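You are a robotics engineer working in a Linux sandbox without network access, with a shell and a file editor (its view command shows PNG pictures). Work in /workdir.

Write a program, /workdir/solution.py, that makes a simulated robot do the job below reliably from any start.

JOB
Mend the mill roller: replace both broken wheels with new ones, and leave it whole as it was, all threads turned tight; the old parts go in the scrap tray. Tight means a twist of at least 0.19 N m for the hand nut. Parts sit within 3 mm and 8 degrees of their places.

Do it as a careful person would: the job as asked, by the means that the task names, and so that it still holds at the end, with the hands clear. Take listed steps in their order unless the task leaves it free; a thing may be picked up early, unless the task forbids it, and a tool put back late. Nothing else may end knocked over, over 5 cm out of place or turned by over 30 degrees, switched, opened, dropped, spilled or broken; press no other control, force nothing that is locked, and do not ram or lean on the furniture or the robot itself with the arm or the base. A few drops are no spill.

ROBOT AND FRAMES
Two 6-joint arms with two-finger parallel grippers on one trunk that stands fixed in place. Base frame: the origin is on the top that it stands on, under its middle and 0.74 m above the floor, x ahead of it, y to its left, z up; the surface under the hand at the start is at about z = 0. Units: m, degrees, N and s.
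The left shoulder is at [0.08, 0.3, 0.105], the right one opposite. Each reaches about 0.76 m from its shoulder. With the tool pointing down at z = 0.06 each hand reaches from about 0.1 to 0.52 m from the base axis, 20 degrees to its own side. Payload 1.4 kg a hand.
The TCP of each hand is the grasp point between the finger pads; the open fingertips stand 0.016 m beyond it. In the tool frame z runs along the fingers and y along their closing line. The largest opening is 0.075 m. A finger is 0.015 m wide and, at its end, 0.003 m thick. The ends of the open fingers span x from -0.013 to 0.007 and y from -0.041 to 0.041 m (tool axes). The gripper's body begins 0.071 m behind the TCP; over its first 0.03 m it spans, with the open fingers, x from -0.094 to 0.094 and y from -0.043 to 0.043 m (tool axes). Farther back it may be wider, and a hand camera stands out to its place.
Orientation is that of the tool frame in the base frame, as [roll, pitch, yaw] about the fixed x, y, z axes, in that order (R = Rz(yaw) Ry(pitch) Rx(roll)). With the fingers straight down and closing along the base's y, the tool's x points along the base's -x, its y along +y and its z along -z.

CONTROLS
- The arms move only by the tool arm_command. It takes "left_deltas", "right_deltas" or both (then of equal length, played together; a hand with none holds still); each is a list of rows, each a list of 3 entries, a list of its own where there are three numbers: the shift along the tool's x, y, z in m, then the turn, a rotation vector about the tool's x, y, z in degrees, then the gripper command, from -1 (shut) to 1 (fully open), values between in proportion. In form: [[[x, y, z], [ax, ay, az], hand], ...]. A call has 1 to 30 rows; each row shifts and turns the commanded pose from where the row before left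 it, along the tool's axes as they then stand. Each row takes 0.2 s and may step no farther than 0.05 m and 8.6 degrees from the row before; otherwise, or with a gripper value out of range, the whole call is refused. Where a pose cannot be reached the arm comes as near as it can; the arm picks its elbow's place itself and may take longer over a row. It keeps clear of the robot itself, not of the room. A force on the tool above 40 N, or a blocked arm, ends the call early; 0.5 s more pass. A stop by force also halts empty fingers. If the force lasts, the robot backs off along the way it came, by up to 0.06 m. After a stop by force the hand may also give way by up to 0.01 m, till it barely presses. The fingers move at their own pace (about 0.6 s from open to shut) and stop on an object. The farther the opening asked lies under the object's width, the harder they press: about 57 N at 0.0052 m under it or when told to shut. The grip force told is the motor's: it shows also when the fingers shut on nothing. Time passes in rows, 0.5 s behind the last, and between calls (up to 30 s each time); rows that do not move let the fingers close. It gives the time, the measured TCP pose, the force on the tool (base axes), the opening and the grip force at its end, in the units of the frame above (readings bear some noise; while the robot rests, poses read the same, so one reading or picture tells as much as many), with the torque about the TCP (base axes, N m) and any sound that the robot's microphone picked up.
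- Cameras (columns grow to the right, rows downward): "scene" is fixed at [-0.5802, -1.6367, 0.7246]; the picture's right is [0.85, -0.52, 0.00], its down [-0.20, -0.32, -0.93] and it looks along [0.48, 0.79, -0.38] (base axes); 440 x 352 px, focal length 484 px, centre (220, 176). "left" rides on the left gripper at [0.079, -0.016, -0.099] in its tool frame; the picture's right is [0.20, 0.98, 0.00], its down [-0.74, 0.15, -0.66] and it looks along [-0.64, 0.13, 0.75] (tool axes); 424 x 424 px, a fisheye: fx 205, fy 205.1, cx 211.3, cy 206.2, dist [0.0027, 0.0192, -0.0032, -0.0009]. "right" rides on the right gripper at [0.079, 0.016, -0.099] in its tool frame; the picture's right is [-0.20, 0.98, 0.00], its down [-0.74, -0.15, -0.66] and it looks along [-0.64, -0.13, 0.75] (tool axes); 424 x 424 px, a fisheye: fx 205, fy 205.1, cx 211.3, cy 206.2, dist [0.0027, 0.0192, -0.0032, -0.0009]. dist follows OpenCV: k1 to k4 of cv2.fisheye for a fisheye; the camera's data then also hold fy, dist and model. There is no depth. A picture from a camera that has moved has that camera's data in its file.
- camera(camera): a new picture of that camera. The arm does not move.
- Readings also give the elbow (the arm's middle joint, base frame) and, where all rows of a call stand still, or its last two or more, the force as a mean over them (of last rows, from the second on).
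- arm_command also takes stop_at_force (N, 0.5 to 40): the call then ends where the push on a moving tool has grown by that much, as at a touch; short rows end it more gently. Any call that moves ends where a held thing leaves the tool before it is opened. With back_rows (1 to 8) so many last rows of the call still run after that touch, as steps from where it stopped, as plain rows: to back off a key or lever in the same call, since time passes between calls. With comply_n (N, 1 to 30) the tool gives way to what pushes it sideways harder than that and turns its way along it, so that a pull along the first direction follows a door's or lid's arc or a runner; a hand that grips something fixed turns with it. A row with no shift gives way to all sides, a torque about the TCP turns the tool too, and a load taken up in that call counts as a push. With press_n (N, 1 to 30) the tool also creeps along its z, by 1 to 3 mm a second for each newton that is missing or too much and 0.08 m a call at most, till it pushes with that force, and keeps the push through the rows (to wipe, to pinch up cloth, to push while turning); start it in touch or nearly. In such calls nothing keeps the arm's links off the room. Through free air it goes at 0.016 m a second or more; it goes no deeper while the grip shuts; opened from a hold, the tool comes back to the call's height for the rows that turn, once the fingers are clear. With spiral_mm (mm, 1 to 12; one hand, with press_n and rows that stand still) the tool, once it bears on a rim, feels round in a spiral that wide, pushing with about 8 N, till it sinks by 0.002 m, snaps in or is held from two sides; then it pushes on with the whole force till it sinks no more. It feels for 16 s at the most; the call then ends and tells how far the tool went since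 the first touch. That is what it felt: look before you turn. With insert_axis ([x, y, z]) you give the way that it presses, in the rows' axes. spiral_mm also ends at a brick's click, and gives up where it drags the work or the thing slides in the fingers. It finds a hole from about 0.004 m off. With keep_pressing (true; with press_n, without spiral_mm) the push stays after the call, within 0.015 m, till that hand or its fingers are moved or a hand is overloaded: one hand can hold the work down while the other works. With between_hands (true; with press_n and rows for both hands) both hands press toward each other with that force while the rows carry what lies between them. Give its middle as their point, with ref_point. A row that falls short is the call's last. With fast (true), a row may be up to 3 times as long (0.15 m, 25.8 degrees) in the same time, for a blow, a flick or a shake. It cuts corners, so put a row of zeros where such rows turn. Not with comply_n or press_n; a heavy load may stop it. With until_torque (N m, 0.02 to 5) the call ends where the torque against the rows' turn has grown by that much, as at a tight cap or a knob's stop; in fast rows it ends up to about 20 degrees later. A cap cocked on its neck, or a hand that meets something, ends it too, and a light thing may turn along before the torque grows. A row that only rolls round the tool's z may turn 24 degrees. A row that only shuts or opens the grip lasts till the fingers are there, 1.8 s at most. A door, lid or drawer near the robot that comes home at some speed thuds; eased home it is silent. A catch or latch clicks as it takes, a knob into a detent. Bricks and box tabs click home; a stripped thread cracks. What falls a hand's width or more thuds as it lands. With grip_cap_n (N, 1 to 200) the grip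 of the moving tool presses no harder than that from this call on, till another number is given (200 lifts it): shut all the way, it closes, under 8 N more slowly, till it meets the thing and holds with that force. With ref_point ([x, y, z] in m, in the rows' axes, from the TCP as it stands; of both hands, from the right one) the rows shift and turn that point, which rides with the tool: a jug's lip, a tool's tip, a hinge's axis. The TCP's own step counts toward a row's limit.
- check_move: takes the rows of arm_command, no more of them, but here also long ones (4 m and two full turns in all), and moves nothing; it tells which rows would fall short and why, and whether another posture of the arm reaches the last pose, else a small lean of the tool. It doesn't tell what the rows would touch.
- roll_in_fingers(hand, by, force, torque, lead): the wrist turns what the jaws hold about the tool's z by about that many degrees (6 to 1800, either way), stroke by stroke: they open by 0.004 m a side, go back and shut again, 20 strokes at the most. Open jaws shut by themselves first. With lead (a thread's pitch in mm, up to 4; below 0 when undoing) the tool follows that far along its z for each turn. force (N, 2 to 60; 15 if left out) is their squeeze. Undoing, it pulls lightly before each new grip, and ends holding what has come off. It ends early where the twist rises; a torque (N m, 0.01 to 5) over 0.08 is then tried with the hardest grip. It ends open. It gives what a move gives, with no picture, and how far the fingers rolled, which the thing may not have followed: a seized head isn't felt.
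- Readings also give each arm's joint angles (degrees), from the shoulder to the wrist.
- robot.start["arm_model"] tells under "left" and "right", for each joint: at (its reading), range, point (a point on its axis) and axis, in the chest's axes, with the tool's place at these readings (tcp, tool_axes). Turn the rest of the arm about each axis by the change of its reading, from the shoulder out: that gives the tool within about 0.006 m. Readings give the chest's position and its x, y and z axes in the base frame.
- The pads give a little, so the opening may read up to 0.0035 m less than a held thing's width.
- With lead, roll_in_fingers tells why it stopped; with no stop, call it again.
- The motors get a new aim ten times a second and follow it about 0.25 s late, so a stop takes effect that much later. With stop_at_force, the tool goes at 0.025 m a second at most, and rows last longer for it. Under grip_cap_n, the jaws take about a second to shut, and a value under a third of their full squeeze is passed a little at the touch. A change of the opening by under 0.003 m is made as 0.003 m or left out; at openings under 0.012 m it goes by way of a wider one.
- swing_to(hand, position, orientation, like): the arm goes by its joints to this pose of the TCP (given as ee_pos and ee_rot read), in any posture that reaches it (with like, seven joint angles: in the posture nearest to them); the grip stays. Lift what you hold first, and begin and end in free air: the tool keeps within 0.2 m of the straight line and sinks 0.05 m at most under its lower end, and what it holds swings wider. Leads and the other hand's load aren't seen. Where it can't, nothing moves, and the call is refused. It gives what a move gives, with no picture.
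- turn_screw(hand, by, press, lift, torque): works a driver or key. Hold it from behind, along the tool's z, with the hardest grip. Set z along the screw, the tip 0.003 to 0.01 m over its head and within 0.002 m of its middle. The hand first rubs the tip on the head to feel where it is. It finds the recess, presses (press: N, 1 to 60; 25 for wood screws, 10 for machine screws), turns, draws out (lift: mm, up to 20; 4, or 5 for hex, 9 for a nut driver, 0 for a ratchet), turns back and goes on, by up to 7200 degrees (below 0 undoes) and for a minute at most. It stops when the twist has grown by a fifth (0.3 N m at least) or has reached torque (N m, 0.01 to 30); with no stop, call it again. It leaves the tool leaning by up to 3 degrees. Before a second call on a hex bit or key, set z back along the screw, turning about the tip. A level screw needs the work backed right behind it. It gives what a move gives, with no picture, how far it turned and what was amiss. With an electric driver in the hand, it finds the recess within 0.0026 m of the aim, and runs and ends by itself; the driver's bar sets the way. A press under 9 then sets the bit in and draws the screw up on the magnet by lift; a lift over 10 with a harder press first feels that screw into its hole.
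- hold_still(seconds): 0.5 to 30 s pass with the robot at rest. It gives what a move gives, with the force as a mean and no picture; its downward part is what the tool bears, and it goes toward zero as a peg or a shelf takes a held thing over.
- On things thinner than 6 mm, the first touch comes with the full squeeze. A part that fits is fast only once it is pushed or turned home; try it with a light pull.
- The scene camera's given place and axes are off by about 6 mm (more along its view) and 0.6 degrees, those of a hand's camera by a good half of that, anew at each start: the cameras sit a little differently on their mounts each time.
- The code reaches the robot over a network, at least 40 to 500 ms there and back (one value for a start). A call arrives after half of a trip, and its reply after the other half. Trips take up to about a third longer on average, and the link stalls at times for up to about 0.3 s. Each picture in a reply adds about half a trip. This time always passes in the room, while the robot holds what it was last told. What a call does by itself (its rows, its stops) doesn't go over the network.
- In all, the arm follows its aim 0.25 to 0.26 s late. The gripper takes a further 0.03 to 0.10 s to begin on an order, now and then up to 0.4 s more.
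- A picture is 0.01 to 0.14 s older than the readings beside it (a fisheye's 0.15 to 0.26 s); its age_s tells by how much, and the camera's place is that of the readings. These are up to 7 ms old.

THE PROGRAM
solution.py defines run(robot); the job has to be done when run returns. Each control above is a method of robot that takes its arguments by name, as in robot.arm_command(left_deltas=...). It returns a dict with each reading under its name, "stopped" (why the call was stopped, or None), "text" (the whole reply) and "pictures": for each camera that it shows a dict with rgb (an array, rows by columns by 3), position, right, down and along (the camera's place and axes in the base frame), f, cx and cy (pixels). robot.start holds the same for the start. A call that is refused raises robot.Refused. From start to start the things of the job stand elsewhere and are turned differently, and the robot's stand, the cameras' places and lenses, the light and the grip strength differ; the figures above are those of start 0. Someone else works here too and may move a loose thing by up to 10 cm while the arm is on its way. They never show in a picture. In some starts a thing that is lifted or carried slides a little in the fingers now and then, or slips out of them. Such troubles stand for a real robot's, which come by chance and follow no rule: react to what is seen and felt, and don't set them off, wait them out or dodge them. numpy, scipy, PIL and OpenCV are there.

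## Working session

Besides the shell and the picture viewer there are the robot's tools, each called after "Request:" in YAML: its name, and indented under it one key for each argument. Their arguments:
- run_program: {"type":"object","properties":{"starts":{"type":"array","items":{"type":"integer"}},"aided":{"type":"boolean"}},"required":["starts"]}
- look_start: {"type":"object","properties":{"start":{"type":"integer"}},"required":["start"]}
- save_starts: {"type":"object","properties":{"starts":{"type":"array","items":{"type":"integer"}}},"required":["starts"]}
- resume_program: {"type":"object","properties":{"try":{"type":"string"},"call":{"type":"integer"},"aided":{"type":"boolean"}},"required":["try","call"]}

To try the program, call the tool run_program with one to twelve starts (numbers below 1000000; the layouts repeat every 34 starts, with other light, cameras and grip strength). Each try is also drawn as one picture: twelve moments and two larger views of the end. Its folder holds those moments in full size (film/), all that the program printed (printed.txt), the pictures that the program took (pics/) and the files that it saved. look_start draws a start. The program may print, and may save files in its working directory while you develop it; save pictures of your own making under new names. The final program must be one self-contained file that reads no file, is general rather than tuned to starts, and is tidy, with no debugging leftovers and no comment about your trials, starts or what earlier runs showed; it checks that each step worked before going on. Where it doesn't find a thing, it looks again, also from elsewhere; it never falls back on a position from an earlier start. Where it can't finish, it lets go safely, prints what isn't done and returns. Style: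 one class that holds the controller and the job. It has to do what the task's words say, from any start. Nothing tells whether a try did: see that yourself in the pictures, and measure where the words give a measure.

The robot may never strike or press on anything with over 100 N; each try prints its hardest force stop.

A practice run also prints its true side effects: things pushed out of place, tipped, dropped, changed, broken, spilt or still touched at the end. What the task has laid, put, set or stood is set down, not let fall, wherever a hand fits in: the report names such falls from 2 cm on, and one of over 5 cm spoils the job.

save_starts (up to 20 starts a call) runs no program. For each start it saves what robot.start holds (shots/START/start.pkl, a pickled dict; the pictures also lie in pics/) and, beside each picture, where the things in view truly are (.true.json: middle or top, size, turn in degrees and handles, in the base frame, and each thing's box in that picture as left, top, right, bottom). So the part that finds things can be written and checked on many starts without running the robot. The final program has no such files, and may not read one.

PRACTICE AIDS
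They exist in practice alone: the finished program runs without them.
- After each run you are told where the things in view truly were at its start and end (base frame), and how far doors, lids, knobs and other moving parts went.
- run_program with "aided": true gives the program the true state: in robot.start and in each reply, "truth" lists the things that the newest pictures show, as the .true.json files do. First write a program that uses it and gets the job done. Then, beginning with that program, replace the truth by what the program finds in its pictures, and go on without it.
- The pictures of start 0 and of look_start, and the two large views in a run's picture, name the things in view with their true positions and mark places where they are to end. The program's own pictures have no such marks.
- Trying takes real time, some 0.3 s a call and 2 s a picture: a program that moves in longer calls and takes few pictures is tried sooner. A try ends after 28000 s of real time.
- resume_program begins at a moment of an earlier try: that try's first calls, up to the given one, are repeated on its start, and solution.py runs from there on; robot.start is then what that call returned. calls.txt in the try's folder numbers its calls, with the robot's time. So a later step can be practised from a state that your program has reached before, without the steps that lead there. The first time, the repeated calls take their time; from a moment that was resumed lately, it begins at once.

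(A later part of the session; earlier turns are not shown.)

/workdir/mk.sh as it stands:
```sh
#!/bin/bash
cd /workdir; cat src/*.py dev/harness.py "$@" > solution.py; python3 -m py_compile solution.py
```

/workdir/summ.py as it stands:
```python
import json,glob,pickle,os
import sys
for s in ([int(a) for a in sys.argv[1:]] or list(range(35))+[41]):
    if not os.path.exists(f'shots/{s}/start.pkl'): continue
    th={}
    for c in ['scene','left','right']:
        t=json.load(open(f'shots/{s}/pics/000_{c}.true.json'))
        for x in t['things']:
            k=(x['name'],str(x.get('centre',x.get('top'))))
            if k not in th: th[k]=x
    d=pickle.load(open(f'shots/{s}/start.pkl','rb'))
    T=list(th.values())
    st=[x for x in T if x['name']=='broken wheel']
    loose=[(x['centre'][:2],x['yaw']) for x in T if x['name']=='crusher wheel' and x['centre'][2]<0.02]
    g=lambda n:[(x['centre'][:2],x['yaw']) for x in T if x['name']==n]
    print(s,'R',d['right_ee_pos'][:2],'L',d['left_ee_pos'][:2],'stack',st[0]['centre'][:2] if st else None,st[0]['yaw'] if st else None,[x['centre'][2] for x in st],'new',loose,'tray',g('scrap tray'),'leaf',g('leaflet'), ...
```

```bash
cd /workdir && cat src/cd_calibration.py src/d_space.py dev/z.py dev/z1.py dev/harness.py dev/lib.py
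```

```text
# ---------------------------------------------------------------- calibration

def seated_nuts(view, error):
    """Yields the poses of knobs that are seen at the height of the roller's hand nut."""
    camera, usable = true_camera(view, error), open_mask(view, error)
    blue = usable & is_blue(tints(view, wood_colour([view], error)))
    for contour in cv2.findContours(blue.astype(np.uint8), cv2.RETR_EXTERNAL, cv2.CHAIN_APPROX_NONE)[0]:
        rim = on_level(view, camera, contour[:, 0], NUT_SEAT + 0.022)
        middle, radius = cv2.minEnclosingCircle((rim[:, :2] / MM).astype(np.float32))
        if 16 < radius < 45 and len(rim) > 40:
            for height in (0, -0.02, 0.02):
                start = on_level(view, camera, pixels(view, camera, np.r_[MM * np.array(middle), NUT_SEAT + 0.022]),
                                 NUT_SEAT + 0.022 + height)
                pose = search_pose(view, camera, nut_outline, level_pose(start, 0, NUT_SEAT + height),
                                   MM * grid(around(9, 1.5), around(9, 1.5), around(7, 7)), around(36, 6), usable)
                fit = fit_pose(view, camera, nut_outline, pose, [5, 5, 10, 2, 2, 5], usable)
                if fit.share > 0.6 and fit.good > 25:
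                    yield fit.pose
                    break


def mount_error(views):
    """How the camera truly sits, from the open fingers, which stand alike in all the views."""
    view = SimpleNamespace(**{**vars(views[0]), "rgb": np.median([view.rgb for view in views], axis=0)})
    shifts = MM * grid(around(9, 1), around(9, 1), around(18, 3))
    seen = search_pose(view, view.mount, finger_outline, level_pose((0, 0)), shifts, [0], lens_mask(view))
    sight = (view, lambda x: true_mount(view, x), finger_outline, lens_mask(view))
    error = 0 * ERROR_SPREAD
    error[11:14] = -seen[0] / MM
    return fit_edges([sight], error, ERROR_SPREAD, (3, 2, 2), 0 * error).x, sight


def calibration(views):
    """The arm's errors and the poses of the roller and its nut, or None if the views don't bear them out."""
    error, finger_sight = mount_error(views)
    nut = next(seated_nuts(views[0], error), None)
    if nut is None:
        return None
    masks = [open_mask(view, error) for view in views]
    shifts = MM * grid(around(24, 4), around(24, 4), around(12, 12))
    stand = search_pose(views[0], true_camera(views[0], error), stand_outline, level_pose(nut[0]), shifts,
                        around(88, 4), masks[0], blur=2)

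    def stand_at(x):
        return nudged(levelled(stand, 0.0), np.r_[x[21:24], 0, 0, x[24]])

    def nut_at(x):
        return compose(stand_at(x), (MM * x[25:28] + NUT_SEAT * UP, about_z(x[28])))

    def sights(place, outline, count):
        return [(view, lambda x, view=view: compose(invert(place(x)), true_camera(view, x)), outline, mask)
                for view, mask in zip(views[:count], masks)]

    x = np.r_[error, 0, 0, stand[0][2] / MM, np.zeros(5)]
    offset = compose(invert(nut_at(x)), nut)
    x[25:] = *(offset[0] / MM), yaw_of(offset)
    prior = np.r_[np.zeros(28), x[28]]
    spread = np.r_[ERROR_SPREAD, 50, 50, 0.1, 10, 0.1, 0.1, 0.1, 10]
    for count, reaches in ((1, (6, 5, 3)), (4, (8, 6, 4)), (len(views), (8, 5, 3, 2))):
        fit = fit_edges([finger_sight, *sights(stand_at, stand_outline, count), *sights(nut_at, nut_outline, count)],
                        x, spread, reaches, prior)
        x = fit.x
    if min(fit.shares.get(tag, 0) for tag in ("plate", "flange", "nut")) < 0.6:
        return None
    return x[:21], levelled(stand_at(x), 0.0), levelled(nut_at(x), NUT_SEAT)


# ---------------------------------------------------------------- the chart of the table top

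CELL = 0.004
REACH = 0.68


def new_chart(centre):
    """What was last seen at each cell of the table's plane, and from where."""
    side = around(REACH, CELL)
    cells = (grid(side, side, [0.0]) + centre).reshape(len(side), len(side), 3)
    return SimpleNamespace(cells=cells, tint=0 * cells, eyes=cells + UP, seen=np.zeros(cells.shape[:2], bool))


def chart_value(chart, layer, points):
    index = np.rint((points[..., :2] - chart.cells[0, 0, :2]) / CELL).astype(int).clip(0, len(layer) - 1)
    return layer[index[..., 0], index[..., 1]]


def lifted_cells(chart, where, height):
    """Where the things that were seen at these cells lie, if they are this high."""
    cells, eyes = chart.cells[where], chart.eyes[where]
    return cells + (eyes - cells) * height / eyes[..., 2:]


def disc(radius):
    return (np.linalg.norm(grid(*[around(radius, CELL)] * 2), axis=1) <= radius).reshape(-1, len(around(radius, CELL)))


def note_view(chart, view, wood, hiders):
    """Enters a picture; hiders are the upright cylinders (centre, radius, bottom, top) in the way."""
    eye = view.camera[0]
    shown = np.linalg.norm(chart.cells - eye, axis=-1) < 2.5 * eye[2]
    shown[shown] = within(view.usable, pixels(view, view.camera, chart.cells[shown]))
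    for centre, *size in hiders:
        shown[shown] = ~behind(eye, chart.cells[shown], *size, centre[:2])
    chart.tint[shown] = sample(tints(view, wood), pixels(view, view.camera, chart.cells[shown]))
    chart.eyes[shown] = eye
    chart.seen |= shown


def update_distances(chart, known):
    """Each cell's distance from anything but bare table, and from big things that aren't known."""
    other = ndimage.binary_opening(chart.seen & ~is_table(chart.tint), np.ones((2, 2)))
    chart.bare = CELL * ndimage.distance_transform_edt(chart.seen & ~other)
    strange = other & ~known & ~is_red(chart.tint)
    core = CELL * ndimage.distance_transform_edt(strange) > 0.04
    big = ndimage.binary_dilation(core, np.ones((3, 3)), 18, strange)
    chart.open = CELL * ndimage.distance_transform_edt(~big) if big.any() else np.ones(big.shape)


def patches(chart, kind, known):
    """The places where the chart shows a lone patch of this part's colour and size, the likeliest first."""
    counted = chart.seen & ~known
    inner, outer = disc(kind.radius), disc(kind.radius + 0.034)
    outer &= np.pad(~disc(kind.radius + 0.018), (len(outer) - len(disc(kind.radius + 0.018))) // 2, constant_values=True)

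    def share(mask, kernel, least):
        hits, total = (cv2.filter2D(layer.astype(np.float32), -1, kernel.astype(np.float32))
                       for layer in (counted & mask, counted))
        return hits / np.maximum(total, least * kernel.sum())

    background = share(is_table(chart.tint) | is_red(chart.tint), outer, 0.3)
    score = cv2.GaussianBlur(share(kind.colour(chart.tint), inner, 0.7) + background - 1, (0, 0), 1)
    peaks = (score == ndimage.maximum_filter(score, 13)) & (score > 0.25) & (chart.open > 0)
    return list(lifted_cells(chart, peaks, 0.6 * kind.height)[np.argsort(-score[peaks])])


def tray_pose(chart):
    labels, count = ndimage.label(ndimage.binary_opening(chart.seen & is_red(chart.tint), np.ones((2, 2))))
    for label in range(1, count + 1):
        if (labels == label).sum() * CELL ** 2 > 0.01:
            foot, rim = (cv2.convexHull((lifted_cells(chart, labels == label, height)[:, :2] / MM).astype(np.float32))
                         for height in (0, TRAY[2]))
            middle, size, yaw = cv2.minAreaRect(cv2.intersectConvexConvex(foot, rim)[1])
            if np.abs(MM * np.sort(size)[::-1] - 2 * np.array(TRAY[:2])).max() < 0.02:
                return level_pose(MM * np.array(middle), yaw + 90 * (size[0] < size[1]))
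    return None


# ---------------------------------------------------------------- room for the arm

# Spheres (x, y, z, radius in mm, tool axes) that cover a shut finger and the rest of the hand.
FINGER_SPHERES = MM * np.array([[4, 2, 14, 2], [-4, 2, 14, 2], [2, 3, 2, 4], [-14, 2, 2, 3], [0, 4, -12, 6],
                                [-26, 3, -12, 4], [-2, 8, -28, 8], [-38, 4, -26, 5], [-4, 14, -48, 11],
                                [-28, 8, -48, 11], [-50, 4, -44, 8], [-4, 14, -64, 11]])
BODY_SPHERES = MM * np.array([*([x, y, -86, 15] for x in (-79, -50, -20, 10, 35) for y in (-28, 0, 28)),
                              [-44, 0, -125, 45], [-44, 0, -170, 45], [45, 0, -125, 20]])
CAMERA_RADIUS = 0.022
LINK_RADIUS = 0.04
# How far an unknown thing may overhang its foot, by height; none stands higher than the last one.
OVERHANG = ((0.0, 0.14, 0.16, 0.2, 0.27, 0.3), (0.0, 0.07, 0.07, 0.0, 0.0, -0.1))


def block(pose, radius, top, half=(0.0, 0.0)):
    """An upright box with rounded corners that stands on the table."""
    return [*pose[0][:2], *pose[1][:2, 0], *half, radius, top]


def block_distances(points, blocks):
    """The distance of each point from the nearest of the blocks."""
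    x, y, cosine, sine, half_x, half_y, radius, top = np.array(blocks).T
    dx, dy = points[:, :1] - x, points[:, 1:2] - y
    aside = np.hypot(np.maximum(np.abs(cosine * dx + sine * dy) - half_x, 0),
                     np.maximum(np.abs(cosine * dy - sine * dx) - half_y, 0)) - radius
    above = points[:, 2:] - top
    return np.where((aside > 0) & (above > 0), np.hypot(aside, above), np.maximum(aside, above)).min(1)


POLE = [block(level_pose((0, 0)), 0.052, 0.06), block(level_pose((0, 0)), 0.045, 0.11),
        block(level_pose((-0.07, 0)), 0.025, 1.0, (0.065, 0))]
import traceback, functools
def instrument():
    C=RollerRepair
    def wrap_(name,after):
        f=getattr(C,name)
        @functools.wraps(f)
        def g(self,*a,**k):
            r=f(self,*a,**k); after(self,r,*a,**k); return r
        setattr(C,name,g)
    def T(s): return '%4d %4.0fs'%(s.robot.n,s.readings.get('time_s',0))
    def P(p): return '(%.1f %.1f %.1f|%.1f t%.1f)'%(*(p[0]/MM),yaw_of(p),tilt_of(p)) if p is not None else None
    def log(*a): print(*a,file=LOG,flush=True)
    def ex(s,r,view,kind,pose,span,swing,*a):
        f=s.last_fit; log(T(s),'examine#%d'%len(EX),kind.name,'exp',P(pose),'got',P(f.pose),'share %.2f good %d'%(f.share,f.good),{k:round(float(v),2) for k,v in f.shares.items()},'' if r is not None else 'REJECT')
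        v=SimpleNamespace(**vars(view)); EX.append((v,kind.name,pose,span,swing,f.pose))
    wrap_('examine',ex)
    wrap_('calibrate',lambda s,r,*a:log(T(s),'calibrate',r,s.hand,P(s.roller),s.arm.error.round(1)))
    wrap_('survey',lambda s,r,*a:log(T(s),'survey tray',P(s.tray)))
    wrap_('find',lambda s,r,p:log(T(s),'find',p.kind.name,P(p.pose)))
    wrap_('best_grasp',lambda s,r,p,m:log(T(s),'grasp',p.kind.name,'roll %.0f lean %d'%(wrap(r[0]-azimuth(s.hand,p.pose[0])),r[1])))
    wrap_('nut_range',lambda s,r,p:log(T(s),'nut range',r[0],np.array(r[1:])-azimuth(s.hand,s.roller[0])))
    wrap_('seize',lambda s,r,p,g:log(T(s),'seize gap %.1f'%(s.read('finger_gap')/MM),'off',(s.tool()[0]-g[0])/MM))
    wrap_('press',lambda s,r,*a,**k:log(T(s),'press',a,k,P(compose(s.tool(),s.held.hold)) if s.held else '',s.read('force')))
    wrap_('turn_nut',lambda s,r,n,a,**k:log(T(s),'turn %.0f'%a,P(n.pose),'T %.2f'%s.read('ft_torque')[2],s.read('force'),(r or '')[28:60]))
    wrap_('nut_is_free',lambda s,r:r and log(T(s),'nut free'))
    f0=C.send
    def send(s,*a,**k):
        r=f0(s,*a,**k)
        if r and 'torque' not in r: log(T(s),'STOP',r[:110],P(s.tool()))
        snd=[l for l in s.readings['text'].split('\n') if 'sound' in l or 'heard' in l]
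        if snd: log(T(s),snd)
        return r
    C.send=send
    for n in ('remove','mount'):
        def mk(n):
            f=getattr(C,n)
            def g(s,p):
                i=[q is p for q in s.parts].index(True); log(T(s),'==',n,p.kind.name,i); save(s,'%s%d_%d'%(n,i,s.robot.n))
                try: return f(s,p)
                except InterruptedError as e: log(T(s),'TROUBLE',e); raise
            setattr(C,n,g)
        mk(n)
KINDS={k.name:k for k in (NEW_WHEEL,OLD_WHEEL,RING,DRIVE_GEAR,HAND_NUT)}
def save(s,name):
    import copy
    d={k:v for k,v in s.__dict__.items() if k not in('robot','last_fit','readings')}
    ps=[SimpleNamespace(**{**vars(p),'kind':p.kind.name}) for p in s.parts]
    d['held']=[p is s.held for p in s.parts].index(True) if s.held else None; d['parts']=ps
    if s.chart is not None: d['chart']=SimpleNamespace(**{k:(v.astype(np.float32) if v.dtype==float else v) for k,v in vars(s.chart).items()})
    import gzip
    pickle.dump((s.robot.n,d),gzip.open(f'ck_{name}.pkz','wb',1))
def revive(robot,path):
    import gzip
    n,d=pickle.load(gzip.open(path,'rb')); job=RollerRepair.__new__(RollerRepair); job.__dict__.update(d)
    for p in job.parts: p.kind=KINDS[p.kind]
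    job.held=None if d['held'] is None else job.parts[d['held']]
    job.robot=Logged(robot,n); job.readings=robot.start
    return job
def finish(job):
    save(job,'end'); pickle.dump(EX,open('ex.pkl','wb'))
    pickle.dump([{k:v for k,v in d.items() if k not in('pictures',)} for d in job.robot.log],open('log.pkl','wb'))
EX=[]; LOG=open('trace.txt','w')
instrument()
def run(robot):
    job=RollerRepair(Logged(robot))
    try: job.mend(); print('done')
    except Exception: print(traceback.format_exc()[-600:])
    finally: finish(job)


# ---- dev harness
import pickle, os, time
np.set_printoptions(precision=2, suppress=True, linewidth=170)


class Logged:
    def __init__(s, robot, n=0):
        s.r, s.start, s.Refused, s.n, s.log = robot, robot.start, robot.Refused, n, [dict(robot.start)]

    def __getattr__(s, name):
        def f(**k):
            r = getattr(s.r, name)(**k)
            s.n += 1
            d = dict(r); d['call'] = (name, k); d['n'] = s.n
            s.log.append(d)
            return r
        return f


def things(d):
    T = d['truth']
    return T['things'] if isinstance(T, dict) else T


def checkpoint(job, name):
    d = {k: v for k, v in job.__dict__.items() if k != 'robot'}
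    pickle.dump((job.robot.n, d), open(f'ck_{name}.pkl', 'wb'))
    print('ck', name, job.robot.n)


def restore(robot, path):
    n, d = pickle.load(open(path, 'rb'))
    job = RollerRepair.__new__(RollerRepair)
    job.__dict__.update(d)
    job.robot = Logged(robot, n)
    job.robot.log[0] = dict(job.readings)
    return job


def dump(job, **extra):
    pickle.dump(job.robot.log, open('log.pkl', 'wb'))
    pickle.dump(extra, open('extra.pkl', 'wb'))
    checkpoint(job, 'end')


def tell(job, tag=''):
    p, R = job.tool()
    print(tag, 'p', p / MM, 'F', job.read('force'), 'T', job.read('ft_torque'), 'gap %.1f' % (job.read('finger_gap') / MM),
          'g', job.read('grasp_force'), job.readings['stopped'] or '', job.readings.get('sound', '') or '')
import glob,pickle,sys
for _f in sorted(glob.glob('/workdir/src/[abcd]*_*.py')): exec(open(_f).read())
from mont import load,shots,montage
np.set_printoptions(precision=4,suppress=True,linewidth=170)
def rp(d,h): return np.array(d[h+'_ee_pos']),Rotation.from_euler('xyz',d[h+'_ee_rot'],degrees=True).as_matrix()
def cp(p): return np.array(p['position']),Rotation.from_matrix(np.stack([p['right'],p['down'],p['along']],1)).as_matrix()
def mkview(log,d,h,p):
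    mount=compose(invert(rp(log[0],h)),cp(log[0]['pictures'][h]))
    v=SimpleNamespace(rgb=np.asarray(p['rgb'],np.float32),dist=np.array(p['dist']),centre=np.array([p['cx'],p['cy']]),focal=np.array([p['f'],p['fy']]),hand=h,gap=d[h+'_finger_gap'],mount=mount,d=d)
    v.q=joint_angles(h,compose(cp(p),invert(mount)))
    yy,xx=np.mgrid[:424,:424]; v.lens=(np.hypot(xx-211.5,yy-211.5)<222)&(xx>3)&(yy>3)&(xx<420)&(yy<420)
    return v
def camera(v,e): return compose(true_tool(v.hand,v.q,e),nudged(v.mount,np.r_[v.mount[1].T@e[11:14],e[14:17]]))
def truth(d):
    T=d['truth']; return T['things'] if isinstance(T,dict) else T
def gam(im,g=0.6): return (255*(np.clip(im,0,255)/255.)**g).astype(np.uint8)
def overlay(v,cam,m,scale=4,half=60,g=0.7,centre=None):
    uv=pixels(v,cam,m.points); c=(uv.mean(0) if centre is None else np.array(centre)).astype(int); x0,y0=np.clip(c-half,0,424-2*half)
    im=cv2.resize(gam(v.rgb[y0:y0+2*half,x0:x0+2*half],g),None,fx=scale,fy=scale,interpolation=cv2.INTER_CUBIC)
    e=misfit(v,cam,m) if hasattr(m,'uv') else np.zeros(len(uv)); W=m.weights if hasattr(m,'uv') else np.ones(len(uv))
    for p,a,w in zip(uv,e,W):
        q=(p-[x0,y0]+.5)*scale-.5; cv2.circle(im,tuple(np.rint(q).astype(int).tolist()),1,(255,255,0) if w==0 else (0,255,255) if abs(a)<.7 else (255,0,0),-1)
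    return im
def virt(v,cam,target,half,n=400,up=(0,0,1),g=0.7):
    z=np.array(target)-cam[0]; z/=np.linalg.norm(z); x=np.cross(z,up); x/=np.linalg.norm(x); y=np.cross(z,x)
    a=(np.arange(n)-n/2+0.5)*2*half/n
    uv=pixels(v,cam,np.array(target)+a[None,:,None]*x+a[:,None,None]*y).astype(np.float32)
    return gam(cv2.remap(v.rgb,uv[...,0],uv[...,1],cv2.INTER_CUBIC),g)
def ortho(v,cam,c,half,n=400,g=0.7):
    a=(np.arange(n)-n/2+0.5)*2*half/n
    uv=pixels(v,cam,np.array(c)+a[None,:,None]*[1,0,0]+a[:,None,None]*[0,-1,0]).astype(np.float32)
    return gam(cv2.remap(v.rgb,uv[...,0],uv[...,1],cv2.INTER_CUBIC),g)
_y,_x=np.mgrid[:424,:424]; LENS=(np.hypot(_x-211.5,_y-211.5)<222)&(_x>3)&(_y>3)&(_x<420)&(_y<420)
def ck(run,name='end'): return SimpleNamespace(**pickle.load(open(glob.glob(f'/workdir/runs/{run}*/ck_{name}.pkl')[0],'rb'))[1])
def extra(run): return pickle.load(open(glob.glob(f'/workdir/runs/{run}*/extra.pkl')[0],'rb'))
def shapefit(sights,x0,sp,reaches=(4,3,2,2)):
    """sights: (view, cam(x), outline(eye,x)); outline may change with x; keeps the sample count fixed by using index masks"""
    from scipy.optimize import least_squares
    x=np.array(x0,float); sp=np.array(sp,float)
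    for re in reaches:
        M=[]
        for v,cam,o in sights:
            eye=cam(x)[0]; ol=o(eye,x); idx=np.arange(len(ol.points)); ol2=SimpleNamespace(**vars(ol)); ol2.tags=idx
            m=match_edges(v,cam(x),ol2,re,LENS); M.append((m,eye,len(idx)))
        def res(y):
            out=[]
            for (v,cam,o),(m,eye,n) in zip(sights,M):
                ol=o(eye,y); P=ol.points[m.tags] if len(ol.points)==n else m.points
                out.append(((pixels(v,cam(y),P)-m.uv)*m.normals).sum(1)*np.sqrt(m.weights))
            return np.r_[np.concatenate(out),0.3*(y-x0)/sp]
        r=least_squares(res,x,loss='cauchy',f_scale=0.2*re,x_scale=sp,diff_step=None); x=r.x
    e=res(x)[:-len(x)]
    return x,np.median(np.abs(e)),(np.abs(e)<.5).mean(),[m for m,_,_ in M]
```

```bash
cd /workdir && ls src/*.py | xargs && ./mk.sh dev/z.py dev/z1.py && python3 -c "import solution" && rm -f trace.txt; python3 summ.py 0 1 3 4
```

```text
src/a_geometry.py src/b_edges.py src/c_models.py src/cc_colours.py src/cd_calibration.py src/d_space.py src/e_motion.py src/f_seeing.py src/g_job.py
0 R [0.3873, -0.2197] L [0.3075, 0.2974] stack [0.225, -0.2] -90.0 [0.088, 0.115] new [([0.328, -0.011], 100.0), ([0.242, -0.338], 6.0)] tray [([0.19, -0.5], -90.0)] leaf [([0.425, -0.56], -101.0)] hop [([0.5, 0.24], -82.0)] set()
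1 R [0.3883, -0.2189] L [0.307, 0.2972] stack [0.225, -0.2] -90.0 [0.088, 0.115] new [([0.165, -0.046], 174.0), ([0.301, -0.008], 81.0)] tray [([0.19, -0.5], -90.0)] leaf [([0.406, -0.566], -86.0)] hop [([0.5, 0.24], -82.0)] set()
3 R [0.3064, -0.2976] L [0.3061, 0.2978] stack [0.225, -0.2] -90.0 [0.088, 0.115] new [([0.104, -0.154], 36.0), ([0.174, -0.007], 112.0)] tray [([0.19, -0.5], -90.0)] leaf [([0.412, -0.419], -99.0)] hop [([0.5, 0.24], -82.0)] set()
4 R [0.3991, -0.2971] L [0.3968, 0.2976] stack [0.225, -0.15] -90.0 [0.088, 0.115] new [([0.11, -0.088], -43.0), ([0.317, 0.017], -148.0)] tray [([0.19, -0.45], -90.0)] leaf [([0.499, -0.35], -97.0)] hop [([0.5, 0.29], -82.0)] set()
```

Request:
run_program:
  starts: [0]

```text
start 0: the program ran to its end; ended at 978 s after 638 calls; force stops 5, the hardest at 67 N; side effects: am gear is still touched; am knob is still touched; picture: runs/019_start0/film.png
truly, at the start (base frame, m): crusher wheel middle [0.225, -0.2, 0.034], turned -90.0 degrees; crusher wheel middle [0.225, -0.2, 0.061], turned -90.0 degrees; crusher wheel middle [0.328, -0.011, 0.009], turned 100.0 degrees; crusher wheel middle [0.242, -0.338, 0.009], turned 6.0 degrees; broken wheel middle [0.225, -0.2, 0.088], turned -90.0 degrees; broken wheel middle [0.225, -0.2, 0.115], turned -90.0 degrees; apple mill hopper middle [0.5, 0.24, 0.072], turned -82.0 degrees; leaflet middle [0.425, -0.56, 0.133], turned -101.0 degrees; scrap tray middle [0.19, -0.5, 0.015], turned -90.0 degrees
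truly, at the end (base frame, m): crusher wheel middle [0.225, -0.2, 0.035], turned -90.0 degrees; crusher wheel middle [0.225, -0.2, 0.061], turned -90.0 degrees; crusher wheel middle [0.225, -0.2, 0.088], turned 90.0 degrees; crusher wheel middle [0.225, -0.2, 0.115], turned 0.0 degrees; drive gear middle [0.225, -0.2, 0.141], turned -90.0 degrees; hand nut middle [0.225, -0.198, 0.172], turned -167.0 degrees; broken wheel middle [0.191, -0.473, 0.013], turned -168.0 degrees; scrap tray middle [0.19, -0.5, 0.015], turned -90.0 degrees; leaflet middle [0.425, -0.56, 0.133], turned -101.0 degrees; apple mill hopper middle [0.5, 0.24, 0.072], turned -82.0 degrees
Trying again: stopped in row 13 (right hand): the force on the tool passed its limit at 67 N (the readings are from after the stop); the commanded pose is now the measured one
Trying again: stopped in row 3 (right hand): the force on the tool passed its limit at 66 N (the readings are from after the stop); the commanded pose is now the measured one
Trying again: no way leads to a pose
Trying again: stopped in row 3 (right hand): the force on the tool passed its limit at 57 N (the readings are from after the stop); the commanded pose is now the measured one
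Trying again: stopped in row 3 (right hand): the force on the tool passed its limit at 60 N (the readings are from after the stop); the commanded pose is now the measured one
Trying again: stopped in row 3 (right hand): the force on the tool passed its limit at 55 N (the readings are from after the stop); the commanded pose is now the measured one
Traceback (most recent call last):
  File "solution.py", line 1586, in run
    try: job.mend(); print('done')
         ~~~~~~~~^^
  File "solution.py", line 1468, in mend
    self.persist(self.mount, part)
    ~~~~~~~~~~~~^^^^^^^^^^^^^^^^^^
  File "solution.py", line 1433, in persist
    raise RuntimeError(f"the {part.kind.name} could not be handled")
RuntimeError: the hand nut could not be handled
```

```bash
cd /workdir && cut -c1-200 runs/019_start0/trace.txt | awk '!/turn |examine.* hand nut/ || NR<20' | head -120
```

```text
  30   38s calibrate True right (240.6 -195.9 0.0|-90.1 t0.0) [-0.  -1.   0.3 -4.5 -0.1  3.8 -0.  -0.   7.7 -0.4  0.2  2.8  5.4 -5.2  0.1 -0.1  0.1 -0.5 -0.2  0.1 -0.7]
  42   56s survey tray (207.9 -500.8 0.0|90.0 t0.0)
  42   56s find new wheel (338.7 -10.1 0.0|0.0 t0.0)
  42   56s find new wheel (258.1 -334.7 0.0|0.0 t0.0)
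  42   56s == remove hand nut 0
  42   56s nut range 15 [-60.  60.]
  44   61s STOP stopped in row 13 (right hand): the force on the tool passed its limit at 67 N (the readings are from after th (229.3 -274.3 150.9|-159.5 t159.3)
  44   61s TROUBLE stopped in row 13 (right hand): the force on the tool passed its limit at 67 N (the readings are from after the stop); the commanded pose is now the measured one
  44   61s == remove hand nut 0
  44   61s nut range 15 [-60.  60.]
  52   70s examine#0 hand nut exp (240.5 -195.9 148.5|-36.2 t0.0) got (239.0 -196.3 149.1|-36.3 t0.2) share 0.88 good 59 {'nut': 0.88} 
  56   76s turn 55 (240.6 -195.9 149.3|17.3 t0.0) T -0.03 [-1.5  0.4  0.8] 
  61   83s examine#1 hand nut exp (240.6 -195.9 149.3|17.3 t0.0) got (239.0 -196.7 149.6|17.5 t0.2) share 0.81 good 54 {'nut': 0.81} 
  64   88s turn 73 (240.6 -195.9 149.9|89.8 t0.0) T -0.06 [-2.   0.1 -0.4] 
  69   95s examine#2 hand nut exp (240.6 -195.9 149.9|89.8 t0.0) got (238.7 -196.3 150.1|90.0 t0.2) share 0.85 good 57 {'nut': 0.85} 
  71  100s turn 72 (240.6 -195.9 150.4|160.7 t0.0) T -0.07 [0.2 0.5 1.7] 
  76  106s examine#3 hand nut exp (240.6 -195.9 150.4|160.7 t0.0) got (238.9 -196.9 150.3|161.7 t0.3) share 0.79 good 53 {'nut': 0.79} 
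  80  113s turn 72 (240.6 -195.9 150.6|-127.1 t0.0) T -0.07 [-1.8  0.3  0. ] 
  85  119s examine#4 hand nut exp (240.6 -195.9 150.6|-127.1 t0.0) got (238.0 -196.2 151.1|-128.3 t0.4) share 0.77 good 51 {'nut': 0.77} 
 290  432s nut free
 296  441s press (4,) {} (231.9 -53.7 1.2|-88.6 t0.1) [-0.9 -0.4  4.1]
 298  444s == remove gear 1
 298  444s grasp gear roll -0 lean 15
 305  454s seize gap 55.3 off [ 0.49  0.76 -0.67]
 310  463s press (4,) {} (126.9 -49.3 2.6|-45.2 t0.2) [ 0.  -2.8  3. ]
 312  465s == remove spacer 2
 312  465s grasp spacer roll -0 lean 15
 319  476s seize gap 28.5 off [ 0.55  0.91 -0.28]
 324  486s press (4,) {} (182.9 39.7 1.6|-50.0 t0.3) [ 0.1 -0.1  5.6]
 326  488s == remove broken wheel 3
 326  488s grasp broken wheel roll -0 lean 20
 332  498s seize gap 30.6 off [0.31 0.46 0.08]
 337  508s press (4,) {} (207.7 -467.6 6.6|-168.6 t0.3) [0.4 0.5 7.7]
 339  511s == remove spacer 4
 339  511s grasp spacer roll -0 lean 15
 345  521s seize gap 28.5 off [0.25 0.64 0.59]
 350  531s press (4,) {} (356.5 -93.0 -0.4|-99.9 t0.2) [-0.7  0.6  5.2]
 352  534s == remove broken wheel 5
 352  534s grasp broken wheel roll -0 lean 20
 360  545s seize gap 30.6 off [-0.1   1.11  0.33]
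 365  557s press (4,) {} (208.7 -537.5 8.1|-162.9 t0.3) [ 0.2 -0.2  6.9]
 367  560s == mount new wheel 6
 368  561s grasp new wheel roll 2 lean 15
 370  568s examine#30 new wheel exp (338.4 -8.4 0.0|0.0 t0.0) got (341.5 -7.2 0.5|10.1 t0.6) share 0.94 good 99 {'rim': 0.92, 'bore': 1.0} 
 370  568s grasp new wheel roll -0 lean 20
 372  570s examine#31 new wheel exp (341.5 -7.2 0.5|10.1 t0.0) got (340.1 -9.1 1.6|9.8 t0.3) share 0.95 good 89 {'rim': 0.92, 'bore': 1.0} 
 375  575s seize gap 30.6 off [ 0.61  1.09 -0.72]
 381  582s examine#32 new wheel exp (239.8 -196.1 170.0|-0.4 t0.2) got (237.2 -195.3 171.1|-0.6 t1.5) share 0.49 good 37 {'rim': 0.51, 'bore': 0.46} REJECT
 385  590s press (4,) {} (360.7 -188.8 3.0|13.9 t0.4) [-0.2 -1.1  3.6]
 387  592s == mount new wheel 6
 388  594s grasp new wheel roll 24 lean 15
 390  595s examine#33 new wheel exp (360.7 -188.8 0.0|13.9 t0.0) got (363.0 -187.5 0.4|14.9 t0.4) share 0.93 good 96 {'rim': 0.91, 'bore': 1.0} 
 390  595s grasp new wheel roll 25 lean 15
 392  597s examine#34 new wheel exp (363.0 -187.5 0.4|14.9 t0.0) got (362.3 -187.6 0.8|15.5 t0.2) share 0.87 good 85 {'rim': 0.81, 'bore': 1.0} 
 397  603s seize gap 30.6 off [1.36 0.26 0.45]
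 402  609s examine#35 new wheel exp (239.6 -195.6 170.3|-0.2 t0.2) got (238.8 -196.0 171.2|-2.0 t0.7) share 0.50 good 36 {'rim': 0.59, 'bore': 0.36} REJECT
 407  618s press (4,) {} (304.9 -9.2 2.2|20.4 t0.2) [-0.7  0.4  3.7]
 409  620s == mount new wheel 6
 410  622s grasp new wheel roll 0 lean 20
 412  623s examine#36 new wheel exp (304.9 -9.2 0.0|20.4 t0.0) got (305.3 -8.0 1.1|19.3 t0.6) share 0.98 good 99 {'rim': 0.97, 'bore': 1.0} 
 412  623s grasp new wheel roll -1 lean 20
 414  625s examine#37 new wheel exp (305.3 -8.0 1.1|19.3 t0.0) got (304.4 -9.0 1.4|19.1 t0.7) share 0.86 good 83 {'rim': 0.81, 'bore': 1.0} 
 416  629s seize gap 30.6 off [ 1.39  0.54 -0.14]
 420  634s examine#38 new wheel exp (240.9 -196.1 170.7|-0.2 t0.2) got (239.8 -196.8 171.9|-1.5 t0.2) share 0.66 good 46 {'rim': 0.55, 'bore': 0.82} 
 425  640s press (6,) {'rows': 6} (240.4 -195.6 148.8|0.0 t0.1) [-0.1  0.7  8. ]
 426  649s press (8,) {'rows': 4, 'spiral_mm': 3} (235.7 -197.0 80.4|0.2 t1.1) [-5.  -1.7 11.4]
 427  651s press (6,) {} (235.5 -196.8 80.9|0.2 t1.1) [-4.2 -1.6  8.8]
 429  654s == mount spacer 4
 430  655s grasp spacer roll -15 lean 15
 432  657s examine#39 spacer exp (356.5 -93.0 0.0|-99.9 t0.0) got (357.7 -91.1 -3.2|-100.7 t0.2) share 0.96 good 73 {'rim': 0.94, 'bore': 1.0} 
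 432  657s grasp spacer roll -10 lean 15
 434  659s examine#40 spacer exp (357.7 -91.1 -3.2|-100.7 t0.0) got (356.6 -91.4 -1.6|-97.9 t0.2) share 0.95 good 72 {'rim': 0.94, 'bore': 0.96} 
 438  665s seize gap 28.5 off [ 0.73 -0.24  0.13]
 441  668s examine#41 spacer exp (241.3 -195.4 170.0|-90.3 t0.7) got (242.2 -196.2 169.9|-97.4 t0.8) share 0.47 good 28 {'rim': 0.53, 'bore': 0.39} REJECT
 445  676s press (4,) {} (360.9 -190.9 0.3|-73.2 t0.3) [0.2 0.8 0.9]
 447  678s == mount spacer 4
 448  680s grasp spacer roll 27 lean 15
 450  681s examine#42 spacer exp (360.9 -190.9 0.0|-73.2 t0.0) got (362.5 -191.4 -2.6|-73.8 t0.2) share 0.87 good 66 {'rim': 0.79, 'bore': 1.0} 
 450  681s grasp spacer roll 26 lean 15
 452  683s examine#43 spacer exp (362.5 -191.4 -2.6|-73.8 t0.0) got (361.4 -191.3 -1.7|-74.8 t0.2) share 0.96 good 73 {'rim': 0.94, 'bore': 1.0} 
 457  690s seize gap 28.7 off [-0.29 -0.45  0.28]
 462  696s examine#44 spacer exp (240.1 -196.2 170.5|-90.3 t0.3) got (241.0 -196.3 170.1|-93.6 t0.5) share 0.62 good 37 {'rim': 0.66, 'bore': 0.57} 
 469  704s press (6,) {'rows': 6} (240.7 -194.9 144.2|-90.1 t0.3) [2.3 0.2 1.1]
 470  728s press (8,) {'rows': 4, 'spiral_mm': 3} (241.8 -196.2 94.6|-91.2 t1.3) [-4.4  2.4  8.1]
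 471  730s press (6,) {} (241.8 -196.3 94.6|-91.2 t1.2) [-4.5  0.8  8.5]
 473  733s == mount new wheel 7
 474  734s grasp new wheel roll -8 lean 20
 476  737s examine#45 new wheel exp (253.3 -336.2 0.0|0.0 t0.0) got (254.7 -334.6 1.4|5.7 t0.7) share 0.97 good 100 {'rim': 0.96, 'bore': 1.0} 
 476  737s grasp new wheel roll 28 lean 20
 478  740s examine#46 new wheel exp (254.7 -334.6 1.4|5.7 t0.0) got (253.5 -335.0 2.4|5.6 t0.8) share 0.89 good 85 {'rim': 0.85, 'bore': 1.0} 
 483  747s seize gap 30.2 off [ 1.66 -0.94  1.27]
 487  751s examine#47 new wheel exp (240.2 -195.2 169.9|-0.1 t0.2) got (238.2 -195.8 171.1|1.9 t0.3) share 0.63 good 50 {'rim': 0.61, 'bore': 0.68} 
 494  760s press (6,) {'rows': 6} (240.3 -195.8 149.5|-0.1 t0.2) [-1.8  1.2  8.5]
 495  767s STOP stopped in row 4 (right hand): it sank and bears again, or is held from two sides; the commanded pose is now t (234.7 -197.7 136.3|-169.4 t160.7)
 495  767s press (8,) {'rows': 4, 'spiral_mm': 3} (236.0 -196.2 109.2|0.5 t1.2) [-1.1 -0.2  2.7]
 496  769s press (6,) {} (236.1 -196.4 108.8|0.3 t1.1) [-1.9  0.1  7.8]
 498  772s == mount spacer 2
 499  773s grasp spacer roll -0 lean 15
 501  777s examine#48 spacer exp (182.9 39.7 0.0|-50.0 t0.0) got (182.5 40.7 0.7|-48.2 t0.8) share 0.84 good 64 {'rim': 0.96, 'bore': 0.64} 
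 501  777s grasp spacer roll 2 lean 15
 503  779s examine#49 spacer exp (182.5 40.7 0.7|-48.2 t0.0) got (181.6 40.5 1.1|-49.5 t0.6) share 0.99 good 75 {'rim': 0.98, 'bore': 1.0} 
 505  782s seize gap 28.5 off [0.26 0.18 0.17]
 509  788s examine#50 spacer exp (241.1 -196.3 170.5|-90.0 t0.2) got (242.2 -196.1 170.0|-93.9 t0.3) share 0.63 good 38 {'rim': 0.75, 'bore': 0.5} 
 516  796s press (6,) {'rows': 6} (240.6 -196.1 144.8|-90.4 t0.2) [1.6 0.9 1.4]
 517  807s STOP stopped in row 4 (right hand): it sank and bears again, or is held from two sides; the commanded pose is now t (237.2 -197.5 142.4|-146.0 t164.5)
 517  807s press (8,) {'rows': 4, 'spiral_mm': 3} (241.6 -195.0 121.6|-91.2 t0.6) [ 0.5 -0.7  2.8]
 518  810s press (6,) {} (241.7 -195.3 121.3|-91.3 t0.6) [0.3 0.7 7.5]
 520  812s == mount gear 1
 521  813s grasp gear roll -0 lean 15
 523  817s examine#51 gear exp (126.9 -49.3 0.0|-45.2 t0.0) got (127.2 -49.1 0.8|-48.7 t0.5) share 0.89 good 84 {'rim': 0.91, 'bore': 0.86} 
 523  817s grasp gear roll -4 lean 15
 525  819s examine#52 gear exp (127.2 -49.1 0.8|-48.7 t0.0) got (126.8 -49.5 1.5|-48.5 t0.8) share 0.81 good 77 {'rim': 0.9, 'bore': 0.61} 
 530  826s seize gap 54.9 off [-0.95  0.88 -0.02]
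 536  833s examine#53 gear exp (240.6 -197.2 169.6|-90.2 t0.3) got (239.2 -195.9 169.7|-89.7 t0.8) share 0.73 good 60 {'rim': 0.91, 'bore': 0.39} 
 540  838s press (6,) {'rows': 6} (241.0 -195.6 145.0|-90.2 t0.1) [0.8 1.  0.5]
 541  857s press (8,) {'rows': 4, 'spiral_mm': 3} (240.7 -196.8 132.6|-91.2 t1.7) [-0.7  3.5  9.8]
 542  859s press (6,) {} (240.6 -196.8 132.7|-90.8 t1.7) [-3.3  0.7  5.1]
 544  861s == mount hand nut 0
 545  862s grasp hand nut roll 0 lean 15
 547  866s grasp hand nut roll 1 lean 15
```

View /workdir/runs/019_start0/film.png

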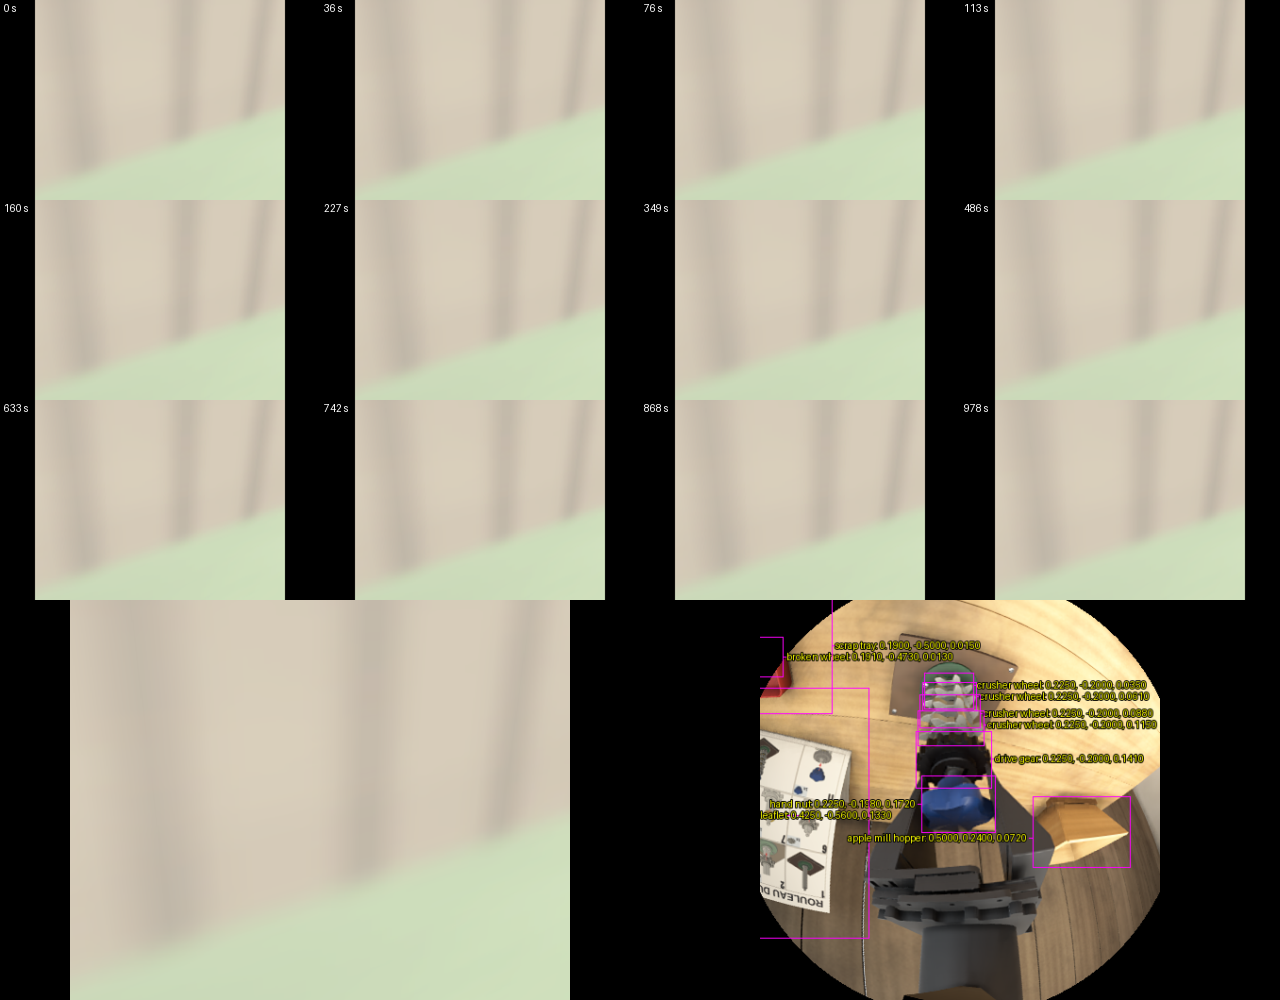

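```bash
cd /workdir && cut -c1-210 runs/019_start0/trace.txt | awk '$1>=544' ; sed -n 40,50p runs/019_start0/calls.txt | cut -c1-250; grep -c . runs/019_start0/calls.txt; ls runs/019_start0 | head -40
```

```text
 544  861s == mount hand nut 0
 545  862s grasp hand nut roll 0 lean 15
 547  866s examine#54 hand nut exp (231.9 -53.7 0.0|-88.6 t0.0) got (232.6 -53.8 -0.6|-88.4 t0.5) share 0.96 good 64 {'nut': 0.96} 
 547  866s grasp hand nut roll 1 lean 15
 549  868s examine#55 hand nut exp (232.6 -53.8 -0.6|-88.4 t0.0) got (231.6 -54.5 0.7|-87.7 t0.3) share 0.87 good 59 {'nut': 0.87} 
 552  872s seize gap 47.1 off [-1.38  1.17 -0.37]
 553  873s nut range 15 [-60.  60.]
 558  879s examine#56 hand nut exp (240.0 -196.4 169.6|-120.2 t0.1) got (239.4 -195.2 170.1|-120.7 t0.6) share 0.98 good 54 {'nut': 0.98} 
 559  881s STOP stopped in row 3 (right hand): the force on the tool passed its limit at 66 N (the readings are from after the (240.3 -194.9 160.8|-152.7 t163.7)
 559  881s TROUBLE stopped in row 3 (right hand): the force on the tool passed its limit at 66 N (the readings are from after the stop); the commanded pose is now the measured one
 559  881s == mount hand nut 0
 559  881s nut range 15 [-60.  60.]
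 563  884s examine#57 hand nut exp (240.3 -196.1 170.2|-120.1 t0.2) got (248.1 -196.5 170.6|-126.7 t0.1) share 0.25 good 13 {'nut': 0.25} REJECT
 567  892s press (4,) {} (149.3 -55.0 1.8|-74.4 t0.1) [-0.1  0.8  5. ]
 569  894s == mount hand nut 0
 570  896s grasp hand nut roll -0 lean 15
 572  897s examine#58 hand nut exp (149.3 -55.0 0.0|-74.4 t0.0) got (152.9 -56.4 -0.3|-60.5 t0.5) share 0.99 good 75 {'nut': 0.99} 
 572  897s grasp hand nut roll 14 lean 15
 574  898s examine#59 hand nut exp (152.9 -56.4 -0.3|-60.5 t0.0) got (152.6 -58.6 1.4|-60.6 t0.3) share 0.88 good 59 {'nut': 0.88} 
 579  905s seize gap 47.3 off [-0.91  0.48 -0.37]
 580  906s nut range 15 [-60.  60.]
 582  909s examine#60 hand nut exp (240.2 -195.0 170.3|-119.9 t0.3) got (239.6 -194.4 171.1|-120.0 t0.9) share 0.95 good 52 {'nut': 0.95} 
 582  909s TROUBLE no way leads to a pose
 582  909s == mount hand nut 0
 582  909s nut range 15 [-60.  60.]
 584  911s examine#61 hand nut exp (240.7 -195.5 170.3|-120.4 t0.2) got (240.8 -195.7 170.4|-120.1 t0.2) share 0.96 good 53 {'nut': 0.96} 
 585  913s STOP stopped in row 3 (right hand): the force on the tool passed its limit at 57 N (the readings are from after the (241.3 -195.5 160.8|-151.8 t163.5)
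 585  913s TROUBLE stopped in row 3 (right hand): the force on the tool passed its limit at 57 N (the readings are from after the stop); the commanded pose is now the measured one
 585  913s == mount hand nut 0
 585  913s nut range 15 [-60.  60.]
 589  916s examine#62 hand nut exp (240.0 -195.6 169.8|-120.2 t0.4) got (247.3 -195.3 170.0|-126.0 t0.7) share 0.19 good 10 {'nut': 0.19} REJECT
 593  924s press (4,) {} (265.9 -54.0 1.4|-94.0 t0.3) [0.4 0.1 5.8]
 595  926s == mount hand nut 0
 596  928s grasp hand nut roll -0 lean 15
 598  929s examine#63 hand nut exp (265.9 -54.0 0.0|-94.0 t0.0) got (260.1 -46.8 -3.3|-91.3 t0.7) share 0.24 good 16 {'nut': 0.24} REJECT
 598  929s examine#64 hand nut exp (259.4 -44.7 0.0|0.0 t0.0) got (255.7 -47.7 0.2|-32.2 t0.6) share 0.92 good 59 {'nut': 0.92} 
 598  929s grasp hand nut roll -12 lean 15
 600  931s examine#65 hand nut exp (255.7 -47.7 0.2|-32.2 t0.0) got (255.7 -48.1 0.9|-32.7 t0.4) share 0.94 good 63 {'nut': 0.94} 
 605  937s seize gap 47.1 off [ 0.17 -0.57 -0.58]
 606  939s nut range 15 [-60.  60.]
 611  944s examine#66 hand nut exp (239.9 -196.4 169.5|-45.0 t0.3) got (239.5 -197.2 170.2|-45.7 t0.4) share 1.00 good 56 {'nut': 1.0} 
 612  946s STOP stopped in row 3 (right hand): the force on the tool passed its limit at 60 N (the readings are from after the (241.3 -195.1 160.8|-151.3 t163.3)
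 612  946s TROUBLE stopped in row 3 (right hand): the force on the tool passed its limit at 60 N (the readings are from after the stop); the commanded pose is now the measured one
 612  946s == mount hand nut 0
 612  946s nut range 15 [-60.  60.]
 615  949s examine#67 hand nut exp (239.7 -196.3 170.0|-44.9 t0.3) got (246.0 -197.2 171.4|-46.3 t0.9) share 0.30 good 16 {'nut': 0.3} REJECT
 619  957s press (4,) {} (169.4 -64.6 2.1|-8.3 t0.1) [-0.2  0.3  3.5]
 621  959s == mount hand nut 0
 622  960s grasp hand nut roll -1 lean 15
 624  961s examine#68 hand nut exp (169.4 -64.6 0.0|-8.3 t0.0) got (163.0 -71.1 0.7|-24.2 t0.5) share 0.87 good 55 {'nut': 0.87} 
 624  961s grasp hand nut roll -18 lean 15
 626  963s examine#69 hand nut exp (163.0 -71.1 0.7|-24.2 t0.0) got (162.9 -71.9 1.3|-25.1 t0.4) share 0.93 good 62 {'nut': 0.93} 
 631  970s seize gap 47.3 off [-0.87  1.16 -0.72]
 632  971s nut range 15 [-60.  60.]
 637  977s examine#70 hand nut exp (240.9 -196.2 169.7|-45.2 t0.4) got (239.7 -194.9 170.1|-45.2 t0.7) share 0.96 good 54 {'nut': 0.96} 
 638  978s STOP stopped in row 3 (right hand): the force on the tool passed its limit at 55 N (the readings are from after the (241.2 -195.2 160.9|-151.1 t163.2)
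 638  978s TROUBLE stopped in row 3 (right hand): the force on the tool passed its limit at 55 N (the readings are from after the stop); the commanded pose is now the measured one
40 54.1 s camera
41 56.4 s arm_command
42 56.5 s camera
43 58.0 s arm_command
44 61.3 s arm_command
45 62.6 s arm_command
46 64.5 s arm_command
47 65.5 s arm_command
48 66.5 s arm_command
49 67.5 s arm_command
50 68.7 s arm_command
638
calls.txt
ck_end.pkz
ck_mount0_544.pkz
ck_mount0_559.pkz
ck_mount0_569.pkz
ck_mount0_582.pkz
ck_mount0_585.pkz
ck_mount0_595.pkz
ck_mount0_612.pkz
ck_mount0_621.pkz
ck_mount1_520.pkz
ck_mount2_498.pkz
ck_mount4_429.pkz
ck_mount4_447.pkz
ck_mount6_367.pkz
ck_mount6_387.pkz
ck_mount6_409.pkz
ck_mount7_473.pkz
ck_remove0_42.pkz
ck_remove0_44.pkz
ck_remove1_298.pkz
ck_remove2_312.pkz
ck_remove3_326.pkz
ck_remove4_339.pkz
ck_remove5_352.pkz
ex.pkl
film
film.png
log.pkl
pics
printed.txt
solution.py
trace.txt
```

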